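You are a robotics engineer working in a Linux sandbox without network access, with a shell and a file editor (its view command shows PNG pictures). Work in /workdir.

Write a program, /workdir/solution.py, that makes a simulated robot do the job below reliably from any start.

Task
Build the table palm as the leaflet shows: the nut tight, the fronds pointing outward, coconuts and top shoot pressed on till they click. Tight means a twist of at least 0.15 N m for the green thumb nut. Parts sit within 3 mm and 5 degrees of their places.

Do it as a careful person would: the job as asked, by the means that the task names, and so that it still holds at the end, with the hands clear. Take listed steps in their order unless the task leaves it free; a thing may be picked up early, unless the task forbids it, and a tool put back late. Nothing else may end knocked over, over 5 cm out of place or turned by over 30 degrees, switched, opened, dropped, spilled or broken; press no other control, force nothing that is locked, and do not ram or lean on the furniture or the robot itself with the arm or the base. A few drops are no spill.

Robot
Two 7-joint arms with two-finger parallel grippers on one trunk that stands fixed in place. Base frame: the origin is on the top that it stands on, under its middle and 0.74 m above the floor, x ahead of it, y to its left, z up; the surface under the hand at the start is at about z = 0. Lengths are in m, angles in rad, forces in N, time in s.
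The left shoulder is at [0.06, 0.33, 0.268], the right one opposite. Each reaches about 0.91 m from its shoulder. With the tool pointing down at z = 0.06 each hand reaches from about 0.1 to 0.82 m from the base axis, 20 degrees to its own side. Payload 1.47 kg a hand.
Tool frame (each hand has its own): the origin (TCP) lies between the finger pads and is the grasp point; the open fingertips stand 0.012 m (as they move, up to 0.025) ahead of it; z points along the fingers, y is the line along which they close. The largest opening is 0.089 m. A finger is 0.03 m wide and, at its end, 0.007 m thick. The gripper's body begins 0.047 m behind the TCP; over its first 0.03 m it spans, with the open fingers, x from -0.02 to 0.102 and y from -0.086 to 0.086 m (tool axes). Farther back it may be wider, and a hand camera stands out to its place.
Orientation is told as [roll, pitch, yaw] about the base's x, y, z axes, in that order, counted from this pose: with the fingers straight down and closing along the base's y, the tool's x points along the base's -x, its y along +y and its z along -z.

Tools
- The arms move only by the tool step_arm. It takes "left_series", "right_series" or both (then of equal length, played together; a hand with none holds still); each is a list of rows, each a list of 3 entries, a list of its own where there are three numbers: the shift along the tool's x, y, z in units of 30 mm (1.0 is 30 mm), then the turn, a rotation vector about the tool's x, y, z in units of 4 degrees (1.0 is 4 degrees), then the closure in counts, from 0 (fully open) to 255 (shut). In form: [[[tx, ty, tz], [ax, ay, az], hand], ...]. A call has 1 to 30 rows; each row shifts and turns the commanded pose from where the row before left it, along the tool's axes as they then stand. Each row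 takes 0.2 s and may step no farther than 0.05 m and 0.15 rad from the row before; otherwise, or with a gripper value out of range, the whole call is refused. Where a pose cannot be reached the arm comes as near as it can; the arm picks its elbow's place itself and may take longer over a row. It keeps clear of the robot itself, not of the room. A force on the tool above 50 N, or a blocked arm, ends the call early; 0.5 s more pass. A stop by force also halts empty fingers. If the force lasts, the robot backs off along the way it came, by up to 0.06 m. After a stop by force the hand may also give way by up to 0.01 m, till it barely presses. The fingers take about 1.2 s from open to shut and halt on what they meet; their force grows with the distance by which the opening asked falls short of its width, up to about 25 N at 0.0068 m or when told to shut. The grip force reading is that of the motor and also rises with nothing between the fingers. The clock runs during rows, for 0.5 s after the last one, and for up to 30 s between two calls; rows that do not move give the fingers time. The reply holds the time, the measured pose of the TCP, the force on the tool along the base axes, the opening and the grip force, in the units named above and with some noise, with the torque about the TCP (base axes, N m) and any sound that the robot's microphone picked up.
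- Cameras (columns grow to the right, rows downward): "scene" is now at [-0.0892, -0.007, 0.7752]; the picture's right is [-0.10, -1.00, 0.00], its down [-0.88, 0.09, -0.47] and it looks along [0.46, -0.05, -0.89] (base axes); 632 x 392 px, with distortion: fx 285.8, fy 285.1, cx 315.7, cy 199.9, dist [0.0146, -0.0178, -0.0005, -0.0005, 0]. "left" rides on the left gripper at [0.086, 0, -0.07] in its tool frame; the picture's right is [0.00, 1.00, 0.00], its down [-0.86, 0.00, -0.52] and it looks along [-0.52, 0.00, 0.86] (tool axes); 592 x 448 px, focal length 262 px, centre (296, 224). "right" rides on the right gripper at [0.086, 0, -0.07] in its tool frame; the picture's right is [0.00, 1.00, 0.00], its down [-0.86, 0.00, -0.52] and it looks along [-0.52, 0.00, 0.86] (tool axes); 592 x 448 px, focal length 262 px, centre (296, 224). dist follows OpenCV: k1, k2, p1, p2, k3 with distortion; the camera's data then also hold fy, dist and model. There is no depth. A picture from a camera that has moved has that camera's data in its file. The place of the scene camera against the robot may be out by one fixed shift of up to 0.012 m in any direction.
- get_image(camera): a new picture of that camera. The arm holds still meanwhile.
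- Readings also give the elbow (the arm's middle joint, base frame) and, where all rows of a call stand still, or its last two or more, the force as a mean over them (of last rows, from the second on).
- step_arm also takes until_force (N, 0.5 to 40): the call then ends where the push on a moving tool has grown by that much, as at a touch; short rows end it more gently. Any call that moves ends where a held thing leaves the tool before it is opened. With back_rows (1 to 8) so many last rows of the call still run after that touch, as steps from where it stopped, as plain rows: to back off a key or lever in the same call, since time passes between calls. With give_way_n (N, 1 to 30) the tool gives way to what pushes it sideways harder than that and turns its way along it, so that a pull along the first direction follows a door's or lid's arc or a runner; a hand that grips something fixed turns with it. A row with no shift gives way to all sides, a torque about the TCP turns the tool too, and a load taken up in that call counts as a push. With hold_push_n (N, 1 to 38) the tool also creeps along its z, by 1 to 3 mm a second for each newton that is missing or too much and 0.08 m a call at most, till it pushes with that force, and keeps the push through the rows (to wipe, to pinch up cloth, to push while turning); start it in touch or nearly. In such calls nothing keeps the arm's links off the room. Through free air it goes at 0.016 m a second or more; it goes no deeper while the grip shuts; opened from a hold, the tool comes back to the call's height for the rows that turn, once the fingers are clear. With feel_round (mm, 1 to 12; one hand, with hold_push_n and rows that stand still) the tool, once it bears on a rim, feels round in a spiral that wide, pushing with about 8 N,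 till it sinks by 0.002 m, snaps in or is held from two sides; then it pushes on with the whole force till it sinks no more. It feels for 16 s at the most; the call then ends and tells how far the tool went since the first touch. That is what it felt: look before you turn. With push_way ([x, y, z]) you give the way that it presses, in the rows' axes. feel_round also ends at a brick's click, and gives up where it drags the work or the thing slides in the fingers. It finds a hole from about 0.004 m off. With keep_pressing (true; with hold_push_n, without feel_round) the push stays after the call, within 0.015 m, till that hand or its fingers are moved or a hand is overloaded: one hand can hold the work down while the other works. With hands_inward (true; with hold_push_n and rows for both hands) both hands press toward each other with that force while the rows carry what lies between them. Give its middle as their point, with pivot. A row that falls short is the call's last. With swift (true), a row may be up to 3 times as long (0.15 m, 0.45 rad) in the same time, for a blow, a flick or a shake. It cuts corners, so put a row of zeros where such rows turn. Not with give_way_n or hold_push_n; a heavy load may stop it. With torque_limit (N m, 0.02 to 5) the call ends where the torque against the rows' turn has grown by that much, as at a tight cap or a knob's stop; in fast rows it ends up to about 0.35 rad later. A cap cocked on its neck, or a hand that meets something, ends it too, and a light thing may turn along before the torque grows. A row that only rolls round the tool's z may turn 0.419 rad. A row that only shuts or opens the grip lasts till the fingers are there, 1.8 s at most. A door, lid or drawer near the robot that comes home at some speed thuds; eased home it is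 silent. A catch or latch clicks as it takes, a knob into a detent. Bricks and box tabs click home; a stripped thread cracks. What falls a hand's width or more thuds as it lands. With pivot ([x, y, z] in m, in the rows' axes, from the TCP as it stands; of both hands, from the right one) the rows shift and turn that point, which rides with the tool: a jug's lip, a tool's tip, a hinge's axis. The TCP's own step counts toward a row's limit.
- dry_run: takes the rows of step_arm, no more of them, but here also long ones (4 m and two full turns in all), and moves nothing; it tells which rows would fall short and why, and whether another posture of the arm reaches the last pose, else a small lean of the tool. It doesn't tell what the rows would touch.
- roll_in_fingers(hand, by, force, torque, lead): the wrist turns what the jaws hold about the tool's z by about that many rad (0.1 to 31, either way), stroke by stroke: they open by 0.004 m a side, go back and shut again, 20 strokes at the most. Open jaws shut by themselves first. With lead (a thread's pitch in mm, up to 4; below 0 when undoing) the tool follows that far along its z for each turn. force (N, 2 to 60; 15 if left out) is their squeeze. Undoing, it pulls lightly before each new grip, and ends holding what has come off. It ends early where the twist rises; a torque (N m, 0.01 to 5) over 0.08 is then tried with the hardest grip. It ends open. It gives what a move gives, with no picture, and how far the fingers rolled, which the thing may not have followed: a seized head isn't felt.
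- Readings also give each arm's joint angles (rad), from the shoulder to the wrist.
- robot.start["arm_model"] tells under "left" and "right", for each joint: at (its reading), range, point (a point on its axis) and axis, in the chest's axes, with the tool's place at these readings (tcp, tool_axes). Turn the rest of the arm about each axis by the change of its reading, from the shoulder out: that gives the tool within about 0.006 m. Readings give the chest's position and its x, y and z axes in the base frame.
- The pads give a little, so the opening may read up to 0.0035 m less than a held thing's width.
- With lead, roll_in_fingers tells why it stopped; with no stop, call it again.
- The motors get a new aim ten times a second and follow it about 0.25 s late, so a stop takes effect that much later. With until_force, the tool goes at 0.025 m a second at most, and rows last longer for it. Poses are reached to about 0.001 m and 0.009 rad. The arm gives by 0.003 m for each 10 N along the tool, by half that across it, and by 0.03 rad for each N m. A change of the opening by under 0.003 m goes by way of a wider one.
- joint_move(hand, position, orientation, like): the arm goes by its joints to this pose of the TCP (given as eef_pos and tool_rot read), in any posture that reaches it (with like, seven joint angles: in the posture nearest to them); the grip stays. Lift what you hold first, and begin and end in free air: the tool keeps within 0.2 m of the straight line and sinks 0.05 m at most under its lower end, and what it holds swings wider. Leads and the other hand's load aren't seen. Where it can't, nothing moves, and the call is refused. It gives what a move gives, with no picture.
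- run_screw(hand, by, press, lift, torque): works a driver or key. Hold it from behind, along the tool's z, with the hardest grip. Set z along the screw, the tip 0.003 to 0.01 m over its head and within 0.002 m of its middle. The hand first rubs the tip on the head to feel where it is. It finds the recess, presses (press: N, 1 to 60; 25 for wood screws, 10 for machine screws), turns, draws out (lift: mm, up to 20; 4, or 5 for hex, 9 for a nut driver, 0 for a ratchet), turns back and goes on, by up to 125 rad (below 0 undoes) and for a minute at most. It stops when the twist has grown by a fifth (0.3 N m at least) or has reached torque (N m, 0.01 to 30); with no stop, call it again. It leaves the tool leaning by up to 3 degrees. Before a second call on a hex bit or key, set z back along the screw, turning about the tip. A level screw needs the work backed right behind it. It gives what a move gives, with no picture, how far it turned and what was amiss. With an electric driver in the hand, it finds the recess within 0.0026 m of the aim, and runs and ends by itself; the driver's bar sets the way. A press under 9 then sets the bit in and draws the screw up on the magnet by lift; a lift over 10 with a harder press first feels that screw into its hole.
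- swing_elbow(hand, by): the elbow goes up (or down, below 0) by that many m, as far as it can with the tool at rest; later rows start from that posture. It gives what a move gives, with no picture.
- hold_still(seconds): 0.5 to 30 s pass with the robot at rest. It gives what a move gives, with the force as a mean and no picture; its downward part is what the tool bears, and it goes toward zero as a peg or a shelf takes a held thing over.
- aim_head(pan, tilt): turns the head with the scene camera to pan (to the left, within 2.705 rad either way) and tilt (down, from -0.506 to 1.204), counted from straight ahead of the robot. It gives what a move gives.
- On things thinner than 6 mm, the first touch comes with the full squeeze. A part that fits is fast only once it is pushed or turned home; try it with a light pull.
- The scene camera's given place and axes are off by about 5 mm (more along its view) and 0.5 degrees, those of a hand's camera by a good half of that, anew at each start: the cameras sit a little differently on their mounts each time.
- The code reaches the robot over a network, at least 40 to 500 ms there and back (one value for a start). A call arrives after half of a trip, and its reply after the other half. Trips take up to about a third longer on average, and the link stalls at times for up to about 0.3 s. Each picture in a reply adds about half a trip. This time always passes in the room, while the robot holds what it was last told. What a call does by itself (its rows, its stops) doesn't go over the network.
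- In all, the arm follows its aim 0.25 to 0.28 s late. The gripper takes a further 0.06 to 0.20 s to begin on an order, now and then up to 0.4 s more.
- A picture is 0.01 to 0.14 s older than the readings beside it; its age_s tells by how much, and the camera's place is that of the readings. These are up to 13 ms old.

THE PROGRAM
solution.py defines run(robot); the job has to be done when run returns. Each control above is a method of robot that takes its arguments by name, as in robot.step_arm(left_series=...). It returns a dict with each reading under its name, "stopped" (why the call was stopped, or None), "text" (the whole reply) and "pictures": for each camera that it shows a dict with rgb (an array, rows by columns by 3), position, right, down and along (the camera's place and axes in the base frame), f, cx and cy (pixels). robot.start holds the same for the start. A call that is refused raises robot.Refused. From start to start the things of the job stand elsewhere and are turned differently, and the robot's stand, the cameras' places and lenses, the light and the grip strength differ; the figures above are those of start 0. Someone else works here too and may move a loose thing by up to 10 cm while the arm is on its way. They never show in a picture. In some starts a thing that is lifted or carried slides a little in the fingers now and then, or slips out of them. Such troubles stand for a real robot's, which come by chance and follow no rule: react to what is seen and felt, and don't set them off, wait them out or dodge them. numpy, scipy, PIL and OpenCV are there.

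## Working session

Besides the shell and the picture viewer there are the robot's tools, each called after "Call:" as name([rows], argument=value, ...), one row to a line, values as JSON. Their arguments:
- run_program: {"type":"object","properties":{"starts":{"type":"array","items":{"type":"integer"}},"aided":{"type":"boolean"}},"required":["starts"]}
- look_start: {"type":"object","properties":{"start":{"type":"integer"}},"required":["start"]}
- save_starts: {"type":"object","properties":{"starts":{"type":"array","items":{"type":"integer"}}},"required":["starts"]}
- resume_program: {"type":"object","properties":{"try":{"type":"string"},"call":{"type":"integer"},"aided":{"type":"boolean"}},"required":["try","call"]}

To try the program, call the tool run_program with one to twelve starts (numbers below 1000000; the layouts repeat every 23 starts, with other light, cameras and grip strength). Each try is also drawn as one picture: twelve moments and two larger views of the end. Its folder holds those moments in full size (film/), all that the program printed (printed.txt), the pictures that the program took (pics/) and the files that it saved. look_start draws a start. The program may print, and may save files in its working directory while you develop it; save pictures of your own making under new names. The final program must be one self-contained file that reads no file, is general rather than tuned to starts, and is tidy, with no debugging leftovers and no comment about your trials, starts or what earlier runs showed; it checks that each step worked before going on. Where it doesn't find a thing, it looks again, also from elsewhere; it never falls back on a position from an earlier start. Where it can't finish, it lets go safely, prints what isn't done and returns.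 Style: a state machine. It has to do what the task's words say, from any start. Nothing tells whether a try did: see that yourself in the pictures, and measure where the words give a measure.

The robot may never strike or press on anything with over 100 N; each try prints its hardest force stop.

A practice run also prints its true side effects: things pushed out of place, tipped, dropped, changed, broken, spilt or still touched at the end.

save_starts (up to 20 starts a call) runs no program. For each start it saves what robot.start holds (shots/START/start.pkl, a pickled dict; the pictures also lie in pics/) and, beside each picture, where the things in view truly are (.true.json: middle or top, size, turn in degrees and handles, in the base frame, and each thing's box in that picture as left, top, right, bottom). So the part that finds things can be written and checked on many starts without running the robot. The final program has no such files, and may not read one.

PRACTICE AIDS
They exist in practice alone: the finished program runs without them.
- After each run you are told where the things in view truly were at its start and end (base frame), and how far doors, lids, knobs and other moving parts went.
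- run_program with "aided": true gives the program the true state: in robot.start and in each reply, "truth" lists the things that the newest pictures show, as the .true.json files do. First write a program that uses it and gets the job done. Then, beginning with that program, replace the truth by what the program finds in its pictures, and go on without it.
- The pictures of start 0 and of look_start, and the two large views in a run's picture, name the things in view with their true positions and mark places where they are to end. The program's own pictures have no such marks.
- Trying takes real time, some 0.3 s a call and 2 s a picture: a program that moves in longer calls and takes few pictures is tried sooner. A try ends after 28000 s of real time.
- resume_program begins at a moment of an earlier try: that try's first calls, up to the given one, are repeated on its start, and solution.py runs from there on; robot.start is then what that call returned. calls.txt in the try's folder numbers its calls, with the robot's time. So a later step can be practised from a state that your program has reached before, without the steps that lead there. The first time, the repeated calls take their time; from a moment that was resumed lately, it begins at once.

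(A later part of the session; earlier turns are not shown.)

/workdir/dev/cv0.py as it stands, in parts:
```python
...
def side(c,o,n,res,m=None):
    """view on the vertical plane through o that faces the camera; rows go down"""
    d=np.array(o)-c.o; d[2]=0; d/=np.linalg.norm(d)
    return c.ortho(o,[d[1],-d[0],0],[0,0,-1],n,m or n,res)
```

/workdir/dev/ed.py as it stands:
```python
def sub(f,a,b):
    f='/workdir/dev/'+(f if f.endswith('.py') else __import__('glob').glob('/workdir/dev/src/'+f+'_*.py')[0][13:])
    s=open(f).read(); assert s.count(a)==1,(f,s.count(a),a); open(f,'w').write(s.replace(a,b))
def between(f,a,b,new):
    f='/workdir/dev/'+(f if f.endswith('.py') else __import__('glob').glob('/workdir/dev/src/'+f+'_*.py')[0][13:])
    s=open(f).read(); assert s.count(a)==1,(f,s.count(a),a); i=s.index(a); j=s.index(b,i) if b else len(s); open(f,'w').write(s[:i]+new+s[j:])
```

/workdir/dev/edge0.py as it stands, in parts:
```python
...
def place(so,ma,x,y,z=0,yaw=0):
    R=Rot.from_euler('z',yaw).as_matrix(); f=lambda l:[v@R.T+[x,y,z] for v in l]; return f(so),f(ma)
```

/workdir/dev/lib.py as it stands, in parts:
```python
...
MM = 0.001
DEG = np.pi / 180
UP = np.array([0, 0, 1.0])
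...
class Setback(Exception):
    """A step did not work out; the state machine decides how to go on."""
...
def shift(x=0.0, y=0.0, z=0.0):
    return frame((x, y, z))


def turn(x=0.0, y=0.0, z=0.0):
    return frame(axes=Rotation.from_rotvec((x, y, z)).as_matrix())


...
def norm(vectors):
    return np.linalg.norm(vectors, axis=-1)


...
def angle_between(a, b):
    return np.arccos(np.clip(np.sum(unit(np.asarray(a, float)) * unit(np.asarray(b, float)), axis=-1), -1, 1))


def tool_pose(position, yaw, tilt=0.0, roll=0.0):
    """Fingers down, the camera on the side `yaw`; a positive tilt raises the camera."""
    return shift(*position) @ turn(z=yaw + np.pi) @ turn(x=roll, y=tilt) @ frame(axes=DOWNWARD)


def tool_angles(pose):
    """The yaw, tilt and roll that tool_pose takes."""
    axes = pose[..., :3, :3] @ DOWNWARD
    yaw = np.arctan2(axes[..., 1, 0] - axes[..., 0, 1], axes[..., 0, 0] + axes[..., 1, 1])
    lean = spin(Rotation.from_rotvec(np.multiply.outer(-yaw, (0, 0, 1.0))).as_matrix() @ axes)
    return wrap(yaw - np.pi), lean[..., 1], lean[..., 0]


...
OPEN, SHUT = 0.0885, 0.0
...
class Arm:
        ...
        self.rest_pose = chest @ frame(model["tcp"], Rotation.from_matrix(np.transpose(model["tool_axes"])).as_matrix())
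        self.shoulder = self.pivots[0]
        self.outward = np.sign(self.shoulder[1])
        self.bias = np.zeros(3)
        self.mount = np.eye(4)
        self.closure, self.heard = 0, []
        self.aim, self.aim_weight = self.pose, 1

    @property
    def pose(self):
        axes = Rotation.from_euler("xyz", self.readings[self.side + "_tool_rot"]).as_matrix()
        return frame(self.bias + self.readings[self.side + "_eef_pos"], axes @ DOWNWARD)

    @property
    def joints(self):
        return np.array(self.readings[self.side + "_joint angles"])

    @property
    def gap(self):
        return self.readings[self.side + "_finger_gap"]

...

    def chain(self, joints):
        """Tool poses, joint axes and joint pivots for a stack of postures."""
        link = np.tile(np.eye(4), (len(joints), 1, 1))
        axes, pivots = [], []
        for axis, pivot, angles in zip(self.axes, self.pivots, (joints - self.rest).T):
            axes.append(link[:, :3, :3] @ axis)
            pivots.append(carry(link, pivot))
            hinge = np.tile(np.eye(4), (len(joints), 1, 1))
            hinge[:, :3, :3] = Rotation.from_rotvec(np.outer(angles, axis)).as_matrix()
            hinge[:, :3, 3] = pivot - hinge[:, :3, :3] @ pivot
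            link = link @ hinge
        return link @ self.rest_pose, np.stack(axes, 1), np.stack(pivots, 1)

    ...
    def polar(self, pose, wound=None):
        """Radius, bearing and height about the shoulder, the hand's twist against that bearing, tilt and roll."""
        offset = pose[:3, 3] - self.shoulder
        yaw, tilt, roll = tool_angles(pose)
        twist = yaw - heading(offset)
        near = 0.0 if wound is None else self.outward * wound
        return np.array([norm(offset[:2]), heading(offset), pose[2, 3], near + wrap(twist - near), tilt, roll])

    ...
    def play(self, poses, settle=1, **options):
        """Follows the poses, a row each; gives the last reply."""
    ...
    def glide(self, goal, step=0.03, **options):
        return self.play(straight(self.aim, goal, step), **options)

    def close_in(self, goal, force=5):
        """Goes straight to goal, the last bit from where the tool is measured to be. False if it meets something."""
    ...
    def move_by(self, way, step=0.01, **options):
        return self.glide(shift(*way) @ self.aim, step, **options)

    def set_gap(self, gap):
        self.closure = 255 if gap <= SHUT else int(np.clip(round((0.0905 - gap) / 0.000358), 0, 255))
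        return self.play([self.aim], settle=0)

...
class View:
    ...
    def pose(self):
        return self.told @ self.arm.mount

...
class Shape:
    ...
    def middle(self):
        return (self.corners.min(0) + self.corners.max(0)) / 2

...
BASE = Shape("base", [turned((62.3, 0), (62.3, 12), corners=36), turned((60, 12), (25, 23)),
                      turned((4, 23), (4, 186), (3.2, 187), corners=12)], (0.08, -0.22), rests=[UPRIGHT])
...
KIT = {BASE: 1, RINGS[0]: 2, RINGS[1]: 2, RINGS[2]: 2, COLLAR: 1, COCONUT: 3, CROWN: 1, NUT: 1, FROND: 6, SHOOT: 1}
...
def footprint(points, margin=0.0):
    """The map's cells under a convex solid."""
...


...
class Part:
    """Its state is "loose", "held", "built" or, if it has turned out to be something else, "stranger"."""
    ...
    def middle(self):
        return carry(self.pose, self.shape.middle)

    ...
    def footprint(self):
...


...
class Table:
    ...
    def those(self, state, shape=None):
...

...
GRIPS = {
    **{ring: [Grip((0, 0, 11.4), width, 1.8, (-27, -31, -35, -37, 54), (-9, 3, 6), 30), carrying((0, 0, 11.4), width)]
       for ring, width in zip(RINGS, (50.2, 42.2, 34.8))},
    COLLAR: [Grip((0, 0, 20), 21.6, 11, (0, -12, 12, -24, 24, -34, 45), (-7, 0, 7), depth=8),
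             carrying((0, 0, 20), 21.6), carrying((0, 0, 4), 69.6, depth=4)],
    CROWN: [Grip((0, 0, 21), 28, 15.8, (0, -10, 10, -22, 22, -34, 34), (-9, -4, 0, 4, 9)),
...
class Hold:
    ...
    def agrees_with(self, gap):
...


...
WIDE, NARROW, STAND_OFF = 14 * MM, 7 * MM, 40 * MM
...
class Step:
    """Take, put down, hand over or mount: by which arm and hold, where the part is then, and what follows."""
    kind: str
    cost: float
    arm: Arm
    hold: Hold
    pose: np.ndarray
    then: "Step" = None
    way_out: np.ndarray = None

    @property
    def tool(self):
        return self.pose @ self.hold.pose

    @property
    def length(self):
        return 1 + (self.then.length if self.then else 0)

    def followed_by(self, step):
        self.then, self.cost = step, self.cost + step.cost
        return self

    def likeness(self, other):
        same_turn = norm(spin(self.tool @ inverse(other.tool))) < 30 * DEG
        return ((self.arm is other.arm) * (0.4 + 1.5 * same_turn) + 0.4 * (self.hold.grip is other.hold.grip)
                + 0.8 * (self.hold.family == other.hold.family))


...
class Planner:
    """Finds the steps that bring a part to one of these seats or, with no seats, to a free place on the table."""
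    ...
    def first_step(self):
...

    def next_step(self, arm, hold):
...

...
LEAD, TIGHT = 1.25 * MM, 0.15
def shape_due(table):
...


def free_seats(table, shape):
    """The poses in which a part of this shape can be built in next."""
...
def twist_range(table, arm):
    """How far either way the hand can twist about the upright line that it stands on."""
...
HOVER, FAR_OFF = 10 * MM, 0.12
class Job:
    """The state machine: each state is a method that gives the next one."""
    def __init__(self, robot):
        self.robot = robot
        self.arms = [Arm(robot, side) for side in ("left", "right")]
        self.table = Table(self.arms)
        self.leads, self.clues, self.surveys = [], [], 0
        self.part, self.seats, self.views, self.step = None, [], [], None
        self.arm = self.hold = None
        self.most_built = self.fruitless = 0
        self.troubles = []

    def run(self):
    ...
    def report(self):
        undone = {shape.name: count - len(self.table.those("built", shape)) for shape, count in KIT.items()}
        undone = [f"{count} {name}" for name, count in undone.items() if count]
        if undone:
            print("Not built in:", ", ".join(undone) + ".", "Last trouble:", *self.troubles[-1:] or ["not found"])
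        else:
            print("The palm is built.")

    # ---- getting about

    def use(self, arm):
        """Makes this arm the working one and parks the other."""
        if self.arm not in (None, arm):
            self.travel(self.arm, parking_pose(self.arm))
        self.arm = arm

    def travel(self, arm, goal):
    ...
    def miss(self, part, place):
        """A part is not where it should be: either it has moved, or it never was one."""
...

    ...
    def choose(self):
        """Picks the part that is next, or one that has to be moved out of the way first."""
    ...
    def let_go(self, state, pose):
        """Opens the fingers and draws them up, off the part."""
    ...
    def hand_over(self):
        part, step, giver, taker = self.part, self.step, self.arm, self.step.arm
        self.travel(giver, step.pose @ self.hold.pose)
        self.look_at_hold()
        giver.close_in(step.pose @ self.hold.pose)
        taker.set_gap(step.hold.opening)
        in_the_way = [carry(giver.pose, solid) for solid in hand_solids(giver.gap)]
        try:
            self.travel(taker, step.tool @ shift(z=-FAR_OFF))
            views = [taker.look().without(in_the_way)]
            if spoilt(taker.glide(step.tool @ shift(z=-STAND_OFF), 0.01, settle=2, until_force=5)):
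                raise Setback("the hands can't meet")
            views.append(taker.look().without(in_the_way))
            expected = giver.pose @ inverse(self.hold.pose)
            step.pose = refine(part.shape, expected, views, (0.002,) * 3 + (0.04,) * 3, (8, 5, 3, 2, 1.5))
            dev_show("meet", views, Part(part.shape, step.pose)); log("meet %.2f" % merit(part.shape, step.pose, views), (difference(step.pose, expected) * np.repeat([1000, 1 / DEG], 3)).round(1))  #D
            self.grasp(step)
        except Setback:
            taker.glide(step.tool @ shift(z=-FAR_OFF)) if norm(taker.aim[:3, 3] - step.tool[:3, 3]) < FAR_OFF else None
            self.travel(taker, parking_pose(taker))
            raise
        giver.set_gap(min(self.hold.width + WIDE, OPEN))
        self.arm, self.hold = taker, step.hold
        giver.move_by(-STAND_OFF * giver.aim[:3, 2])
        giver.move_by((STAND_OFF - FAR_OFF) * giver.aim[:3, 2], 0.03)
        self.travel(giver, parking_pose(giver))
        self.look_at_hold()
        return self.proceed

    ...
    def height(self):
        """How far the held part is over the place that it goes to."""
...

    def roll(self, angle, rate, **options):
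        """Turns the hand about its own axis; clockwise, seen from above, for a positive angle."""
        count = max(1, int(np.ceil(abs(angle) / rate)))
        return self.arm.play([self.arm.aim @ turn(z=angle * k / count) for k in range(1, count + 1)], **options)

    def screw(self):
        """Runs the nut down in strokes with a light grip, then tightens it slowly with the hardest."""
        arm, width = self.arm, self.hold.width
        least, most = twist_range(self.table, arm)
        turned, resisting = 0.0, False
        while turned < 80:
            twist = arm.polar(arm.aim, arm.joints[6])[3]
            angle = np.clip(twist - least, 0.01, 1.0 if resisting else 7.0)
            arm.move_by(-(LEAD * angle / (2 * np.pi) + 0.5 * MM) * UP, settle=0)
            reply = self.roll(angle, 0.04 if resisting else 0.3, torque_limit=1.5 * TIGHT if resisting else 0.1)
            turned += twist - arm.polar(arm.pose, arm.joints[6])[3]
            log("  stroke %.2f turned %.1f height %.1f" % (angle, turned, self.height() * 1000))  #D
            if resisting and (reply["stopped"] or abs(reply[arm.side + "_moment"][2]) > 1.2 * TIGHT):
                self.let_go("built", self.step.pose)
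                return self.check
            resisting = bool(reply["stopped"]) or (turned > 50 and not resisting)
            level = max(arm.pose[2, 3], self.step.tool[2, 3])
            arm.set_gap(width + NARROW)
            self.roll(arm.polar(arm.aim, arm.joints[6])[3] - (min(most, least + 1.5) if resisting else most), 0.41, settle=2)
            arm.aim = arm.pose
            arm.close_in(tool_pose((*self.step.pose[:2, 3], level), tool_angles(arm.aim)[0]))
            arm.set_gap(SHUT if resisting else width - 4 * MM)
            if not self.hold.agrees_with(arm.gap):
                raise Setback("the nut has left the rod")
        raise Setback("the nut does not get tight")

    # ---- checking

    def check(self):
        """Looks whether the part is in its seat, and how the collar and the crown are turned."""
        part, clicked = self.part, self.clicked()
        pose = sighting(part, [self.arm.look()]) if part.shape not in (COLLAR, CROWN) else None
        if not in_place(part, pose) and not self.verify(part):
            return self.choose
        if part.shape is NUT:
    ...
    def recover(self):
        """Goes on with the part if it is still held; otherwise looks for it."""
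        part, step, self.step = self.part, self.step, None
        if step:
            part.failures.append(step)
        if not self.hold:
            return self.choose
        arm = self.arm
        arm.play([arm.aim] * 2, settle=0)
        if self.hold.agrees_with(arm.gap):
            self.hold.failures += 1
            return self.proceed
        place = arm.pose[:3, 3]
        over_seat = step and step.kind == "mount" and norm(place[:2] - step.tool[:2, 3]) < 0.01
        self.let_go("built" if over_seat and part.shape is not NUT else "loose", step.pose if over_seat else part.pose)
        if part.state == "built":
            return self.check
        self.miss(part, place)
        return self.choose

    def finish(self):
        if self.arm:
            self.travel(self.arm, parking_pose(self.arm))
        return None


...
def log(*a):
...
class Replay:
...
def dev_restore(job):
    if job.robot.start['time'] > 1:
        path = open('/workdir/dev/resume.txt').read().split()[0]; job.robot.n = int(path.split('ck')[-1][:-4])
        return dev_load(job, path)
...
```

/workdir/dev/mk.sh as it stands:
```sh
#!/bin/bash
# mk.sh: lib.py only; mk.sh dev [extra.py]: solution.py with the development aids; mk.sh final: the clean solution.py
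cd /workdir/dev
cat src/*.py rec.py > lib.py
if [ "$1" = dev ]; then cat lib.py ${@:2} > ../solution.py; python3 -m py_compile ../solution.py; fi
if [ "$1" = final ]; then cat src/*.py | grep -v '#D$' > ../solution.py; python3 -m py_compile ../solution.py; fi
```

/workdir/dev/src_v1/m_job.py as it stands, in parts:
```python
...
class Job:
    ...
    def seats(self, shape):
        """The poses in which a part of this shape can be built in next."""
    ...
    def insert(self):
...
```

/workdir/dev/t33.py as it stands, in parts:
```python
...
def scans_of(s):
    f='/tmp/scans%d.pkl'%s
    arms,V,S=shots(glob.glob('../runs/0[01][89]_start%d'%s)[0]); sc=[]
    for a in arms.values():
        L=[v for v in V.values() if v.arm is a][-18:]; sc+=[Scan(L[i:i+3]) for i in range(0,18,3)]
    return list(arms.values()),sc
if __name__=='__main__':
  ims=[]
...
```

```bash
cd /workdir/dev
cat > /tmp/e.py <<'EOF'
import sys; sys.path.insert(0,'/workdir/dev')
from ed import *
between('m','    def screw(self):','    # ---- checking','''    def screw(self):
        """Runs the nut down in strokes with a light grip, then tightens it slowly with the hardest."""
        arm, width = self.arm, self.hold.width
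        least, most = twist_range(self.table, arm)
        self.step.kind, turned, resisting = "screw", 0.0, False
        while turned < 80 and self.hold.agrees_with(arm.gap):
            twist = arm.twist
            angle = np.clip(twist - least, 0.3, 1.0 if resisting else 7.0)
            arm.move_by(-(LEAD * angle / (2 * np.pi) + 0.5 * MM) * UP, settle=0)
            reply = arm.roll(angle, 0.04 if resisting else 0.3, torque_limit=1.5 * TIGHT if resisting else 0.1)
            turned += max(twist - arm.twist, 1.0)
            log("  stroke %.2f turned %.1f height %.1f" % (angle, turned, self.height() * 1000))  #D
            if resisting and (reply["stopped"] or abs(reply[arm.side + "_moment"][2]) > 1.2 * TIGHT):
                self.tight = True
                self.let_go("built", self.step.pose)
                return self.check
            resisting = bool(reply["stopped"]) or (turned > 50 and not resisting)
            level = max(arm.pose[2, 3], self.step.tool[2, 3])
            arm.set_gap(width + NARROW)
            start = min(max(arm.twist, least + 1.0), most) if resisting else most
            arm.roll(arm.twist - start, 0.41, settle=2)
            arm.aim = arm.pose
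            arm.close_in(tool_pose((*self.step.pose[:2, 3], level), tool_angles(arm.aim)[0]))
            arm.set_gap(SHUT if resisting else width - 4 * MM)
        raise Setback("the nut does not get tight")

''')
between('m','    def roll(self','    def screw','')
sub('b','''    def set_gap(self''','''    def roll(self, angle, rate, **options):
        """Turns the tool about its own z by `rate` a row."""
        count = max(1, int(np.ceil(abs(angle) / rate)))
        return self.play([self.aim @ turn(z=angle * k / count) for k in range(1, count + 1)], **options)

    def set_gap(self''')
sub('b','''    def chain(self''','''    @property
    def twist(self):
        return self.polar(self.pose, self.joints[6])[3]

    def chain(self''')
sub('m','''        self.troubles = []
''','''        self.tight, self.troubles = False, []
''')
between('m','        undone = [f"','    # ---- getting about','''        undone = [f"{count} {name} not built in" for name, count in undone.items() if count]
        undone += ["nut not tight"] * (not self.tight)
        print(f"Not done: {', '.join(undone)}. Troubles: {self.troubles[-3:]}" if undone else "The palm is built.")

''')
between('m','        if self.hold.agrees_with(arm.gap):\n            self.hold.failures','    def finish','''        kind, place = step and step.kind, arm.pose[:3, 3]
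        if self.hold.agrees_with(arm.gap) and kind != "screw":
            self.hold.failures += 1
            return self.proceed
        if kind in ("mount", "screw") and norm(place[:2] - step.tool[:2, 3]) < 0.01:
            self.let_go("built", step.pose)
            return self.check
        self.let_go("loose", part.pose)
        self.miss(part, place)
        return self.choose

''')
sub('m','''            taker.glide(step.tool @ shift(z=-FAR_OFF)) if norm(taker.aim[:3, 3] - step.tool[:3, 3]) < FAR_OFF else None
''','''            if norm(taker.aim[:3, 3] - step.tool[:3, 3]) < 0.7 * FAR_OFF:
                taker.glide(step.tool @ shift(z=-FAR_OFF))
''')
EOF
python3 /tmp/e.py; ./mk.sh
cat > t26.py <<'EOF'
from lib import *
import lib
SH={k.name:k for k in KIT}
lib.log=lambda *a:None
def load(s):
    rb=Replay(__import__('glob').glob('../runs/0[01][89]_start%d'%s)[0]); J=Job(rb); T=J.table
    P,T.clutter=pickle.load(open('lay/lay%d.pkl'%s,'rb')); T.parts=[Part(SH[n],p,confirmed=True) for n,p in P]; T.top=footprint(np.array([p.middle for p in T.parts]),.04)
    base=T.those('loose',BASE)[0]; base.state='built'; base.pose=shift(*base.pose[:2,3]); return J
def nm(q,shape): return '%s:%s%.1f %s%d/%d'%(q.kind[0],q.arm.side[0],q.cost,'abcde'[GRIPS[shape].index(q.hold.grip)],*q.hold.family[2:4])
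if __name__=='__main__':
  for s in map(int,sys.argv[1:]):
    J=load(s); T=J.table; out=[]; t=time.time()
    for rnd in range(40):
        t1=time.time(); st=J.choose()
        if st.__name__=='survey': out.append('MISSING '+shape_due(T).name); T.parts.append(Part(shape_due(T),free_seats(T,shape_due(T))[0],'built')); continue
        if st.__name__!='locate': break
        p=J.part; shape=p.shape; q=J.step or Planner(T,p,J.seats).first_step(); tl=angle_between(p.pose[:3,2],UP)/DEG
        if not q:
            out.append('%s NONE %s t%d %.0fs'%(shape.name.upper(),(p.middle[:2]*1000).round(),tl,time.time()-t1)); p.pose=J.seats[0]; p.state='built'; continue
        txt=[nm(q,shape)]; c0=q.cost; J.arm=q.arm
        while q and q.kind in('take','hand over') and len(txt)<6:
            p.state='held'; q=Planner(T,p,J.seats).next_step(q.arm,q.hold); txt.append(nm(q,shape) if q else 'LOST')
        if not q: p.pose=J.seats[0]; p.state='built'
        else: p.pose=q.pose; p.state='built' if q.kind=='mount' else 'loose'
        if len(txt)>2 or p.state=='loose' or c0>3.5 or not q: out.append('%s %s t%d %.0fs'%(shape.name[:2],' '.join(txt),tl,time.time()-t1))
    print(s,'%.0fs'%(time.time()-t),st.__name__,' | '.join(out),flush=True)
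EOF
export OMP_NUM_THREADS=1 OPENBLAS_NUM_THREADS=1
(timeout 560 python3 t26.py 46 48 49 50 54 56 60 68 70 74 75 > /tmp/o1 2>&1 &  timeout 560 python3 t26.py 90 76 78 80 81 82 84 85 86 87 88 89 > /tmp/o2 2>&1; wait); cat /tmp/o1 /tmp/o2
```

```text
46 30s inspect fr t:r6.7 c150/0 h:l5.3 a-32/10 m:l0.8 a-32/10 t156 3s
48 34s inspect fr t:l6.5 c75/-9 p:l3.9 c75/-9 t11 6s | fr t:l4.7 b0/0 m:l2.6 b0/0 t1 1s
49 20s inspect fr t:l4.3 a32/-10 m:l2.2 a32/-10 t11 0s | FROND NONE [357. 617.] t67 0s
50 18s inspect fr t:l3.6 b0/0 m:l0.7 b0/0 t2 0s | fr t:l4.7 b10/0 m:l1.1 b10/0 t11 0s
54 31s inspect co t:l9.6 b120/0 p:l9.5 b120/0 t131 8s | co t:l8.4 b-105/0 p:l7.1 b-105/0 t131 4s | co t:l6.0 b75/0 p:l5.0 b75/0 t89 2s | co t:r4.0 a-10/-7 m:r0.6 a-10/-7 t57 0s
56 27s inspect fr t:l3.9 b-10/0 m:l1.0 b-10/0 t11 3s | FROND NONE [838. 387.] t12 1s | to t:l3.3 b90/9 h:r2.4 a20/-7 m:r0.1 a20/-7 t85 3s
60 18s inspect fr t:l5.6 d0/0 h:r3.1 a32/-10 m:r0.8 a32/-10 t67 3s
68 26s inspect fr t:l6.1 c165/0 h:r4.7 a-32/10 m:r0.9 a-32/10 t156 3s | fr t:r4.2 b0/0 m:r2.1 b0/0 t1 1s | fr t:r6.0 b10/0 m:r2.9 b10/0 t11 1s
70 20s inspect fr t:l3.5 b0/0 m:l1.0 b0/0 t11 0s
74 22s inspect nu t:r2.2 b-15/0 p:r1.9 b-15/0 t0 1s
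75 28s inspect fr t:r5.0 b0/0 m:r3.0 b0/0 t2 2s | fr t:r5.2 b0/0 m:r2.6 b0/0 t11 1s
90 24s inspect NUT NONE [486.  57.] t89 0s | fr t:l4.0 b-10/0 m:l1.0 b-10/0 t11 4s | fr t:l3.9 b-10/0 m:l1.0 b-10/0 t11 0s | fr t:l4.1 b-10/0 m:l1.1 b-10/0 t1 0s
76 33s inspect fr t:r4.9 b0/0 m:r2.8 b0/0 t4 1s
78 27s inspect 
80 21s inspect 
81 29s inspect fr t:r4.2 b0/0 m:r2.2 b0/0 t1 2s | fr t:r5.1 b0/0 m:r3.0 b0/0 t11 1s
82 30s inspect nu t:r2.0 b30/0 p:r1.9 b30/0 t0 1s | fr t:l3.6 b0/0 m:l1.4 b0/0 t0 3s | fr t:r3.7 c-15/9 p:r2.2 c-15/9 t15 2s | fr t:l5.7 b0/0 m:l2.8 b0/0 t13 1s
84 25s inspect 
85 16s inspect nu t:r1.3 b-15/0 p:r1.0 b-15/0 t0 1s
86 27s inspect fr t:l4.9 e30/0 p:l2.5 e30/0 t12 5s | fr t:l3.4 a-32/-10 p:l2.2 a-32/-10 t11 4s
87 26s inspect COCONUT NONE [  -6. -300.] t131 0s | fr t:r5.4 b-10/0 m:r2.6 b-10/0 t10 1s | fr t:r5.5 b-10/0 m:r2.9 b-10/0 t12 1s
88 29s inspect COCONUT NONE [524. 409.] t57 0s | NUT NONE [215. 471.] t0 9s
89 32s inspect nu t:l1.3 b-30/0 p:l1.1 b-30/0 t0 1s | fr t:r4.0 b0/0 m:r2.0 b0/0 t2 1s | fr t:r4.7 b0/0 m:r2.6 b0/0 t2 1s | to t:l1.7 c-15/0 p:l1.1 c-15/0 t0 4s
```

```bash
cd /workdir/dev; ./mk.sh dev
```

```text
(no output)
```

Call:
run_program(starts=[50,46,60,78])

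```text
start 50: the program ran to its end; ended at 2554 s after 1541 calls; force stops 0; side effects: none; picture: runs/020_start50/film.png
truly, at the start (base frame, m): large trunk ring middle [0.365, 0.214, 0.008], turned -48.0 degrees; large trunk ring middle [0.33, 0.098, 0.008], turned -134.0 degrees; medium trunk ring middle [0.201, 0.296, 0.008], turned 54.0 degrees; medium trunk ring middle [0.192, 0.211, 0.008], turned -46.0 degrees; small trunk ring middle [0.307, 0.319, 0.008], turned 37.0 degrees; small trunk ring middle [0.407, 0.136, 0.008], turned 40.0 degrees; coconut collar middle [0.239, 0.049, 0.015], turned 137.0 degrees; palm crown middle [0.066, 0.107, 0.013], turned -45.0 degrees; palm frond middle [0.416, 0.388, 0.016], turned 93.0 degrees; palm frond middle [0.411, 0.572, 0.016], turned 71.0 degrees; palm frond middle [0.641, 0.458, 0.024], turned -157.0 degrees; palm frond middle [0.676, 0.585, 0.016], turned -72.0 degrees; palm frond middle [0.746, 0.379, 0.029], turned 46.0 degrees; palm frond middle [0.799, 0.461, 0.016], turned 142.0 degrees; small coconut middle [0.466, -0.114, 0.014], turned -7.0 degrees; small coconut middle [0.551, 0.171, 0.014], turned -159.0 degrees
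truly, at the end (base frame, m): large trunk ring middle [0.488, 0.248, 0.032], turned -29.0 degrees; large trunk ring middle [0.489, 0.247, 0.048], turned -122.0 degrees; medium trunk ring middle [0.489, 0.248, 0.08], turned 13.0 degrees; medium trunk ring middle [0.488, 0.248, 0.064], turned -29.0 degrees; small trunk ring middle [0.489, 0.247, 0.112], turned 34.0 degrees; small trunk ring middle [0.488, 0.247, 0.096], turned 58.0 degrees; coconut collar middle [0.488, 0.248, 0.135], turned -179.0 degrees; palm crown middle [0.489, 0.248, 0.163], turned -101.0 degrees; palm frond middle [0.549, 0.196, 0.173], turned -41.0 degrees; palm frond middle [0.504, 0.326, 0.173], turned 79.0 degrees; palm frond middle [0.428, 0.299, 0.173], turned 139.0 degrees; palm frond middle [0.564, 0.274, 0.173], turned 19.0 degrees; palm frond middle [0.414, 0.222, 0.173], turned -161.0 degrees; palm frond middle [0.474, 0.17, 0.173], turned -101.0 degrees; small coconut middle [0.511, 0.235, 0.135], turned -169.0 degrees; green thumb nut middle [0.488, 0.247, 0.186], turned 63.0 degrees
The palm is built.

start 46: the program ran to its end; ended at 1481 s after 843 calls; force stops 0; side effects: none; picture: runs/020_start46/film.png
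truly, at the start (base frame, m): large trunk ring middle [0.396, -0.153, 0.008], turned -84.0 degrees; large trunk ring middle [0.305, -0.171, 0.008], turned -85.0 degrees; medium trunk ring middle [0.375, -0.461, 0.008], turned 152.0 degrees; medium trunk ring middle [0.432, -0.02, 0.008], turned -125.0 degrees; small trunk ring middle [0.217, 0.089, 0.008], turned -163.0 degrees; small trunk ring middle [0.332, -0.263, 0.008], turned -101.0 degrees; coconut collar middle [0.621, -0.314, 0.015], turned 69.0 degrees; palm crown middle [0.195, -0.416, 0.013], turned 34.0 degrees; palm frond middle [0.112, 0.132, 0.022], turned -1.0 degrees; palm frond middle [0.213, 0.299, 0.016], turned -142.0 degrees; palm frond middle [0.136, -0.002, 0.016], turned 93.0 degrees; palm frond middle [0.309, 0.207, 0.029], turned 85.0 degrees; palm frond middle [0.359, 0.203, 0.029], turned 85.0 degrees; palm frond middle [0.473, 0.296, 0.016], turned 8.0 degrees; small coconut middle [0.39, 0.084, 0.014], turned 152.0 degrees; small coconut middle [0.226, -0.232, 0.014], turned 74.0 degrees
truly, at the end (base frame, m): large trunk ring middle [0.32, -0.031, 0.048], turned -90.0 degrees; large trunk ring middle [0.32, -0.031, 0.032], turned -56.0 degrees; medium trunk ring middle [0.32, -0.031, 0.08], turned -149.0 degrees; medium trunk ring middle [0.32, -0.03, 0.064], turned -74.0 degrees; coconut collar middle [0.319, -0.03, 0.135], turned 154.0 degrees; palm crown middle [0.32, -0.03, 0.163], turned 105.0 degrees; palm frond middle [0.264, -0.087, 0.173], turned -135.0 degrees; palm frond middle [0.243, -0.01, 0.173], turned 165.0 degrees; palm frond middle [0.3, 0.046, 0.173], turned 105.0 degrees; palm frond middle [0.396, -0.052, 0.173], turned -15.0 degrees; palm frond middle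 [0.376, 0.025, 0.173], turned 45.0 degrees; palm frond middle [0.34, -0.107, 0.173], turned -75.0 degrees; green thumb nut middle [0.32, -0.03, 0.186], turned 101.0 degrees; top shoot middle [0.32, -0.03, 0.211], turned -120.0 degrees; cracker pack middle [0.245, -0.655, 0.015], turned -4.0 degrees; white treat box right front ear middle [0.209, -0.806, 0.002], turned to -0.0 degrees (shut 90.0, open 0.0)
truly, parts that move: white treat box right front ear turns from 90 (shut) to 0 (open) degrees: -0 at the start, -0 to -0 on the way, -0 at the end
The palm is built.

start 60: the program ran to its end; ended at 2255 s after 1550 calls; force stops 0; side effects: none; picture: runs/020_start60/film.png
truly, at the start (base frame, m): large trunk ring middle [0.208, -0.05, 0.008], turned -46.0 degrees; large trunk ring middle [0.208, 0.066, 0.008], turned 170.0 degrees; medium trunk ring middle [0.213, 0.301, 0.008], turned 119.0 degrees; medium trunk ring middle [0.288, -0.077, 0.008], turned -126.0 degrees; small trunk ring middle [0.281, -0.157, 0.008], turned -150.0 degrees; small trunk ring middle [0.306, 0.023, 0.008], turned -146.0 degrees; coconut collar middle [0.398, -0.205, 0.015], turned 55.0 degrees; palm crown middle [0.093, -0.2, 0.013], turned -74.0 degrees; palm frond middle [0.114, 0.072, 0.016], turned -57.0 degrees; palm frond middle [0.363, 0.523, 0.016], turned -62.0 degrees; palm frond middle [0.447, 0.298, 0.016], turned -84.0 degrees; palm frond middle [0.337, 0.379, 0.014], turned -63.0 degrees; palm frond middle [0.456, 0.43, 0.029], turned 88.0 degrees; small coconut middle [0.521, -0.133, 0.014], turned -151.0 degrees; small coconut middle [0.37, 0.056, 0.014], turned 89.0 degrees; small coconut middle [0.381, -0.038, 0.014], turned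 -108.0 degrees
truly, at the end (base frame, m): large trunk ring middle [0.321, 0.17, 0.048], turned -15.0 degrees; large trunk ring middle [0.32, 0.171, 0.032], turned -165.0 degrees; medium trunk ring middle [0.32, 0.171, 0.064], turned 45.0 degrees; medium trunk ring middle [0.32, 0.17, 0.08], turned -104.0 degrees; small trunk ring middle [0.32, 0.17, 0.112], turned -106.0 degrees; small trunk ring middle [0.319, 0.17, 0.096], turned 8.0 degrees; coconut collar middle [0.32, 0.17, 0.135], turned 85.0 degrees; palm crown middle [0.32, 0.17, 0.163], turned -70.0 degrees; palm frond middle [0.268, 0.11, 0.173], turned -130.0 degrees; palm frond middle [0.241, 0.185, 0.173], turned 170.0 degrees; palm frond middle [0.338, 0.379, 0.014], turned -63.0 degrees; palm frond middle [0.243, -0.087, 0.016], turned -121.0 degrees; small coconut middle [0.309, 0.193, 0.135], turned -63.0 degrees; small coconut middle [0.306, 0.148, 0.135], turned 100.0 degrees; top shoot middle [0.576, -0.213, 0.022], turned -106.0 degrees; coconut holder middle [0.46, -0.045, 0.007], turned -90.0 degrees
Not done: 2 frond not built in, 1 top shoot not built in. Troubles: ['finish: no way there', 'finish: no way there', 'finish: no way there']

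start 78: the program ran to its end; ended at 1996 s after 1036 calls; force stops 1, the hardest at 50 N; side effects: none; picture: runs/020_start78/film.png
truly, at the start (base frame, m): large trunk ring middle [0.441, -0.071, 0.008], turned -62.0 degrees; large trunk ring middle [0.357, -0.349, 0.008], turned 103.0 degrees; medium trunk ring middle [0.089, -0.149, 0.008], turned 141.0 degrees; medium trunk ring middle [0.329, -0.258, 0.008], turned 55.0 degrees; small trunk ring middle [0.24, -0.245, 0.008], turned 22.0 degrees; small trunk ring middle [0.175, -0.182, 0.008], turned -99.0 degrees; coconut collar middle [0.439, -0.43, 0.015], turned 2.0 degrees; palm crown middle [0.264, -0.355, 0.013], turned 93.0 degrees; palm frond middle [0.169, -0.031, 0.016], turned -93.0 degrees; palm frond middle [0.342, 0.244, 0.024], turned -117.0 degrees; palm frond middle [0.317, -0.151, 0.016], turned -17.0 degrees; palm frond middle [0.509, 0.287, 0.016], turned -7.0 degrees; palm frond middle [0.332, 0.102, 0.016], turned -156.0 degrees; palm frond middle [0.093, 0.05, 0.016], turned -107.0 degrees; small coconut middle [0.574, -0.307, 0.014], turned 175.0 degrees; small coconut middle [0.449, 0.087, 0.014], turned 98.0 degrees
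truly, at the end (base frame, m): large trunk ring middle [0.321, -0.038, 0.032], turned -117.0 degrees; large trunk ring middle [0.322, -0.038, 0.048], turned 153.0 degrees; medium trunk ring middle [0.322, -0.039, 0.08], turned 121.0 degrees; medium trunk ring middle [0.321, -0.038, 0.064], turned 91.0 degrees; small trunk ring middle [0.321, -0.038, 0.096], turned 63.0 degrees; coconut collar middle [0.321, -0.039, 0.135], turned 68.0 degrees; palm crown middle [0.321, -0.039, 0.163], turned 105.0 degrees; palm frond middle [0.201, -0.187, 0.016], turned -81.0 degrees; palm frond middle [0.488, 0.016, 0.012], turned -78.0 degrees; palm frond middle [0.342, -0.116, 0.173], turned -75.0 degrees; palm frond middle [0.359, -0.408, 0.016], turned 161.0 degrees; palm frond middle [0.275, 0.197, 0.014], turned 81.0 degrees; palm frond middle [0.093, 0.05, 0.016], turned -107.0 degrees; small coconut middle [0.3, -0.054, 0.135], turned 74.0 degrees; small coconut middle [0.345, -0.048, 0.135], turned -133.0 degrees; green thumb nut middle [0.321, -0.039, 0.186], turned -2.0 degrees
Not done: 5 frond not built in, 1 top shoot not built in. Troubles: ['back_out: the part did not go in', 'back_out: the part did not go in', 'back_out: the part did not go in']
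```

```bash
cd /workdir/runs; for d in 020*; do echo "## $d"; grep -n "TROUBLE\|Error\|heard\|stroke" $d/log.txt | sed -e 's/#[0-9]* [0-9.]* step_arm.*heard/heard/' | cut -c1-110 | awk '{printf "%s ; ", $0} END{print ""}' | cut -c1-2600; grep "^==" $d/log.txt | tail -1; done
```

```text
## 020_start46
383:  heard: snap'] ; 420:  heard: snap'] ; 459:  heard: snap'] ; 479:!! TROUBLE Setback('no way there') ; 565:  stroke 2.80 turned 2.8 height 6.9 ; 573:  stroke 5.80 turned 8.6 height 5.8 ; 581:  stroke 5.81 turned 14.4 height 3.3 ; 589:  stroke 5.81 turned 20.2 height 2.4 ; 597:  stroke 5.80 turned 26.0 height 0.9 ; 605:  stroke 5.80 turned 31.9 height -0.8 ; 613:  stroke 5.80 turned 37.7 height -1.5 ; 621:  stroke 5.80 turned 38.9 height -1.0 ; 629:  stroke 1.00 turned 39.9 height 0.1 ; 712:!! TROUBLE Setback('the part did not go in') ; 734:!! TROUBLE Setback('no way there') ; 745:!! TROUBLE Setback('no way there') ; 918:!! TROUBLE Setback('no way there') ; 1011:  heard: snap'] ; 
== finish top shoot  call 841 cpu 93 13:59:32
## 020_start50
378:  heard: snap'] ; 414:!! TROUBLE Setback('the part did not go in') ; 429:  heard: snap'] ; 467:  heard: snap'] ; 558:  stroke 2.83 turned 2.8 height 7.0 ; 566:  stroke 5.80 turned 8.6 height 6.1 ; 574:  stroke 5.80 turned 14.4 height 4.3 ; 582:  stroke 5.80 turned 20.2 height 3.1 ; 590:  stroke 5.80 turned 26.0 height 2.4 ; 598:  stroke 5.80 turned 31.8 height 1.2 ; 606:  stroke 5.79 turned 37.6 height -0.8 ; 614:  stroke 5.80 turned 38.7 height -0.8 ; 622:  stroke 1.00 turned 39.7 height -0.4 ; 745:!! TROUBLE Setback('the part did not go in') ; 822:  heard: thud, thud'] ; 823:!! TROUBLE Setback('stopped on the way') ; 881:!! TROUBLE Setback('no way there') ; 900:!! TROUBLE Setback('the part did not go in') ; 994:!! TROUBLE Setback('the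 part did not go in') ; 1087:  heard: thud'] ; 1249:  heard: snap'] ; 1307:  heard: thud'] ; 1312:!! TROUBLE Setback('stopped on the way') ; 
== finish frond  call 1538 cpu 188 14:22:02
## 020_start60
159:!! TROUBLE Setback('stopped on the way') ; 300:!! TROUBLE Setback('stopped on the way') ; 441:!! TROUBLE Setback('the part did not come up') ; 526:  heard: snap'] ; 568:  heard: snap'] ; 605:  heard: snap'] ; 625:!! TROUBLE Setback('no way there') ; 636:!! TROUBLE Setback('no way there') ; 648:!! TROUBLE Setback('no way there') ; 662:!! TROUBLE Setback('no way there') ; 676:!! TROUBLE Setback('no way there') ; 687:!! TROUBLE Setback('no way there') ; 773:  stroke 2.92 turned 2.8 height 6.7 ; 781:  stroke 5.80 turned 8.4 height 4.7 ; 789:  stroke 5.80 turned 14.1 height 2.4 ; 797:  stroke 5.79 turned 19.7 height 1.2 ; 805:  stroke 5.81 turned 25.3 height -0.5 ; 813:  stroke 5.80 turned 31.0 height -2.0 ; 821:  stroke 5.80 turned 36.6 height -1.6 ; 829:  stroke 5.81 turned 38.9 height -2.4 ; 837:  stroke 1.00 turned 39.9 height -0.6 ; 882:!! TROUBLE Setback('the part did not go in') ; 1002:!! TROUBLE Setback('the part did not come up') ; 1037:!! TROUBLE Setback('no way there') ; 1206:!! TROUBLE Setback('the grip failed') ; 1248:!! TROUBLE Setback('the grip failed') ; 1271:!! TROUBLE Setback('the grip failed') ; 1324:!! TROUBLE Setback('no way there') ; 1330:!! TROUBLE Setback('no way there') ; 1339:!! TROUBLE Setback('something is in the way') ; 1348:!! TROUBLE Setback('something is in the way') ; 1357:!! TROUBLE Setback('something is in the way') ; 1366:!! TROUBLE Setback('something is in the way') ; 1375:!! TROUBLE Setback('something is in the way') ; 1384:!! TROUBLE Setback('something is in the way') ; 1393:!! TROUBLE Setback('something is in the way') ; 1402:!! TROUBLE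 Setback('something is in the way') ; 1471:!! TROUBLE Setback('no way there') ; 1477:!! TROUBLE Setback('no way there') ; 1502:!! TROUBLE Setback('no way there') ; 1513:!! TROUBLE Setback('no way there') ; 1517:!! TROUBLE Setback('no way there') ; 1521:!! TROUBLE Setback('no way there') ; 1525:!! TROUBLE Setback('no way there') ; 
== finish frond  call 1547 cpu 154 14:17:37
## 020_start78
191:!! TROUBLE Setback('no way there') ; 289:!! TROUBLE Setback('no way there') ; 408:  heard: snap'] ; 444:  heard: snap'] ; 481:  heard: snap'] ; 575:  stroke 2.79 turned 2.8 height 5.4 ; 583:  stroke 5.79 turned 8.6 height 4.5 ; 591:  stroke 5.81 turned 14.4 height 2.4 ; 599:  stroke 5.80 turned 20.2 height 0.8 ; 607:  stroke 5.80 turned 26.0 height -0.3 ; 615:  stroke 5.82 turned 31.8 height -1.6 ; 623:  stroke 5.80 turned 37.6 height -1.4 ; 631:  stroke 5.80 turned 38.6 height -0.3 ; 639:  stroke 1.00 turned 39.6 height -0.3 ; 729:!! TROUBLE Setback('the part did not go in') ; 748:!! TROUBLE Setback('the part did not go in') ; 796:!! TROUBLE Setback('the part did not go in') ; 814:!! TROUBLE Setback('the part did not go in') ; 842:!! TROUBLE Setback('the grip failed') ; 880:!! TROUBLE Setback('the part did not go in') ; 898:!! TROUBLE Setback('the part did not go in') ; 949:  heard: thud'] ; 1025:!! TROUBLE Setback('the part did not go in') ; 1038:!! TROUBLE Setback('the part did not go in') ; 1077:!! TROUBLE Setback('stopped on the way') ; 1089:!! TROUBLE Setback('the part did not go in') ; 1137:!! TROUBLE Setback('the part did not go in') ; 1155:!! TROUBLE Setback('the part did not go in') ; 1207:  heard: thud', 'stops so far: 1, the hardest at 50 N'] ; 1261:  heard: thud', 'stops so far: 1, the hardest at 50 N'] ; 
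== finish frond  call 1033 cpu 127 14:16:24
```

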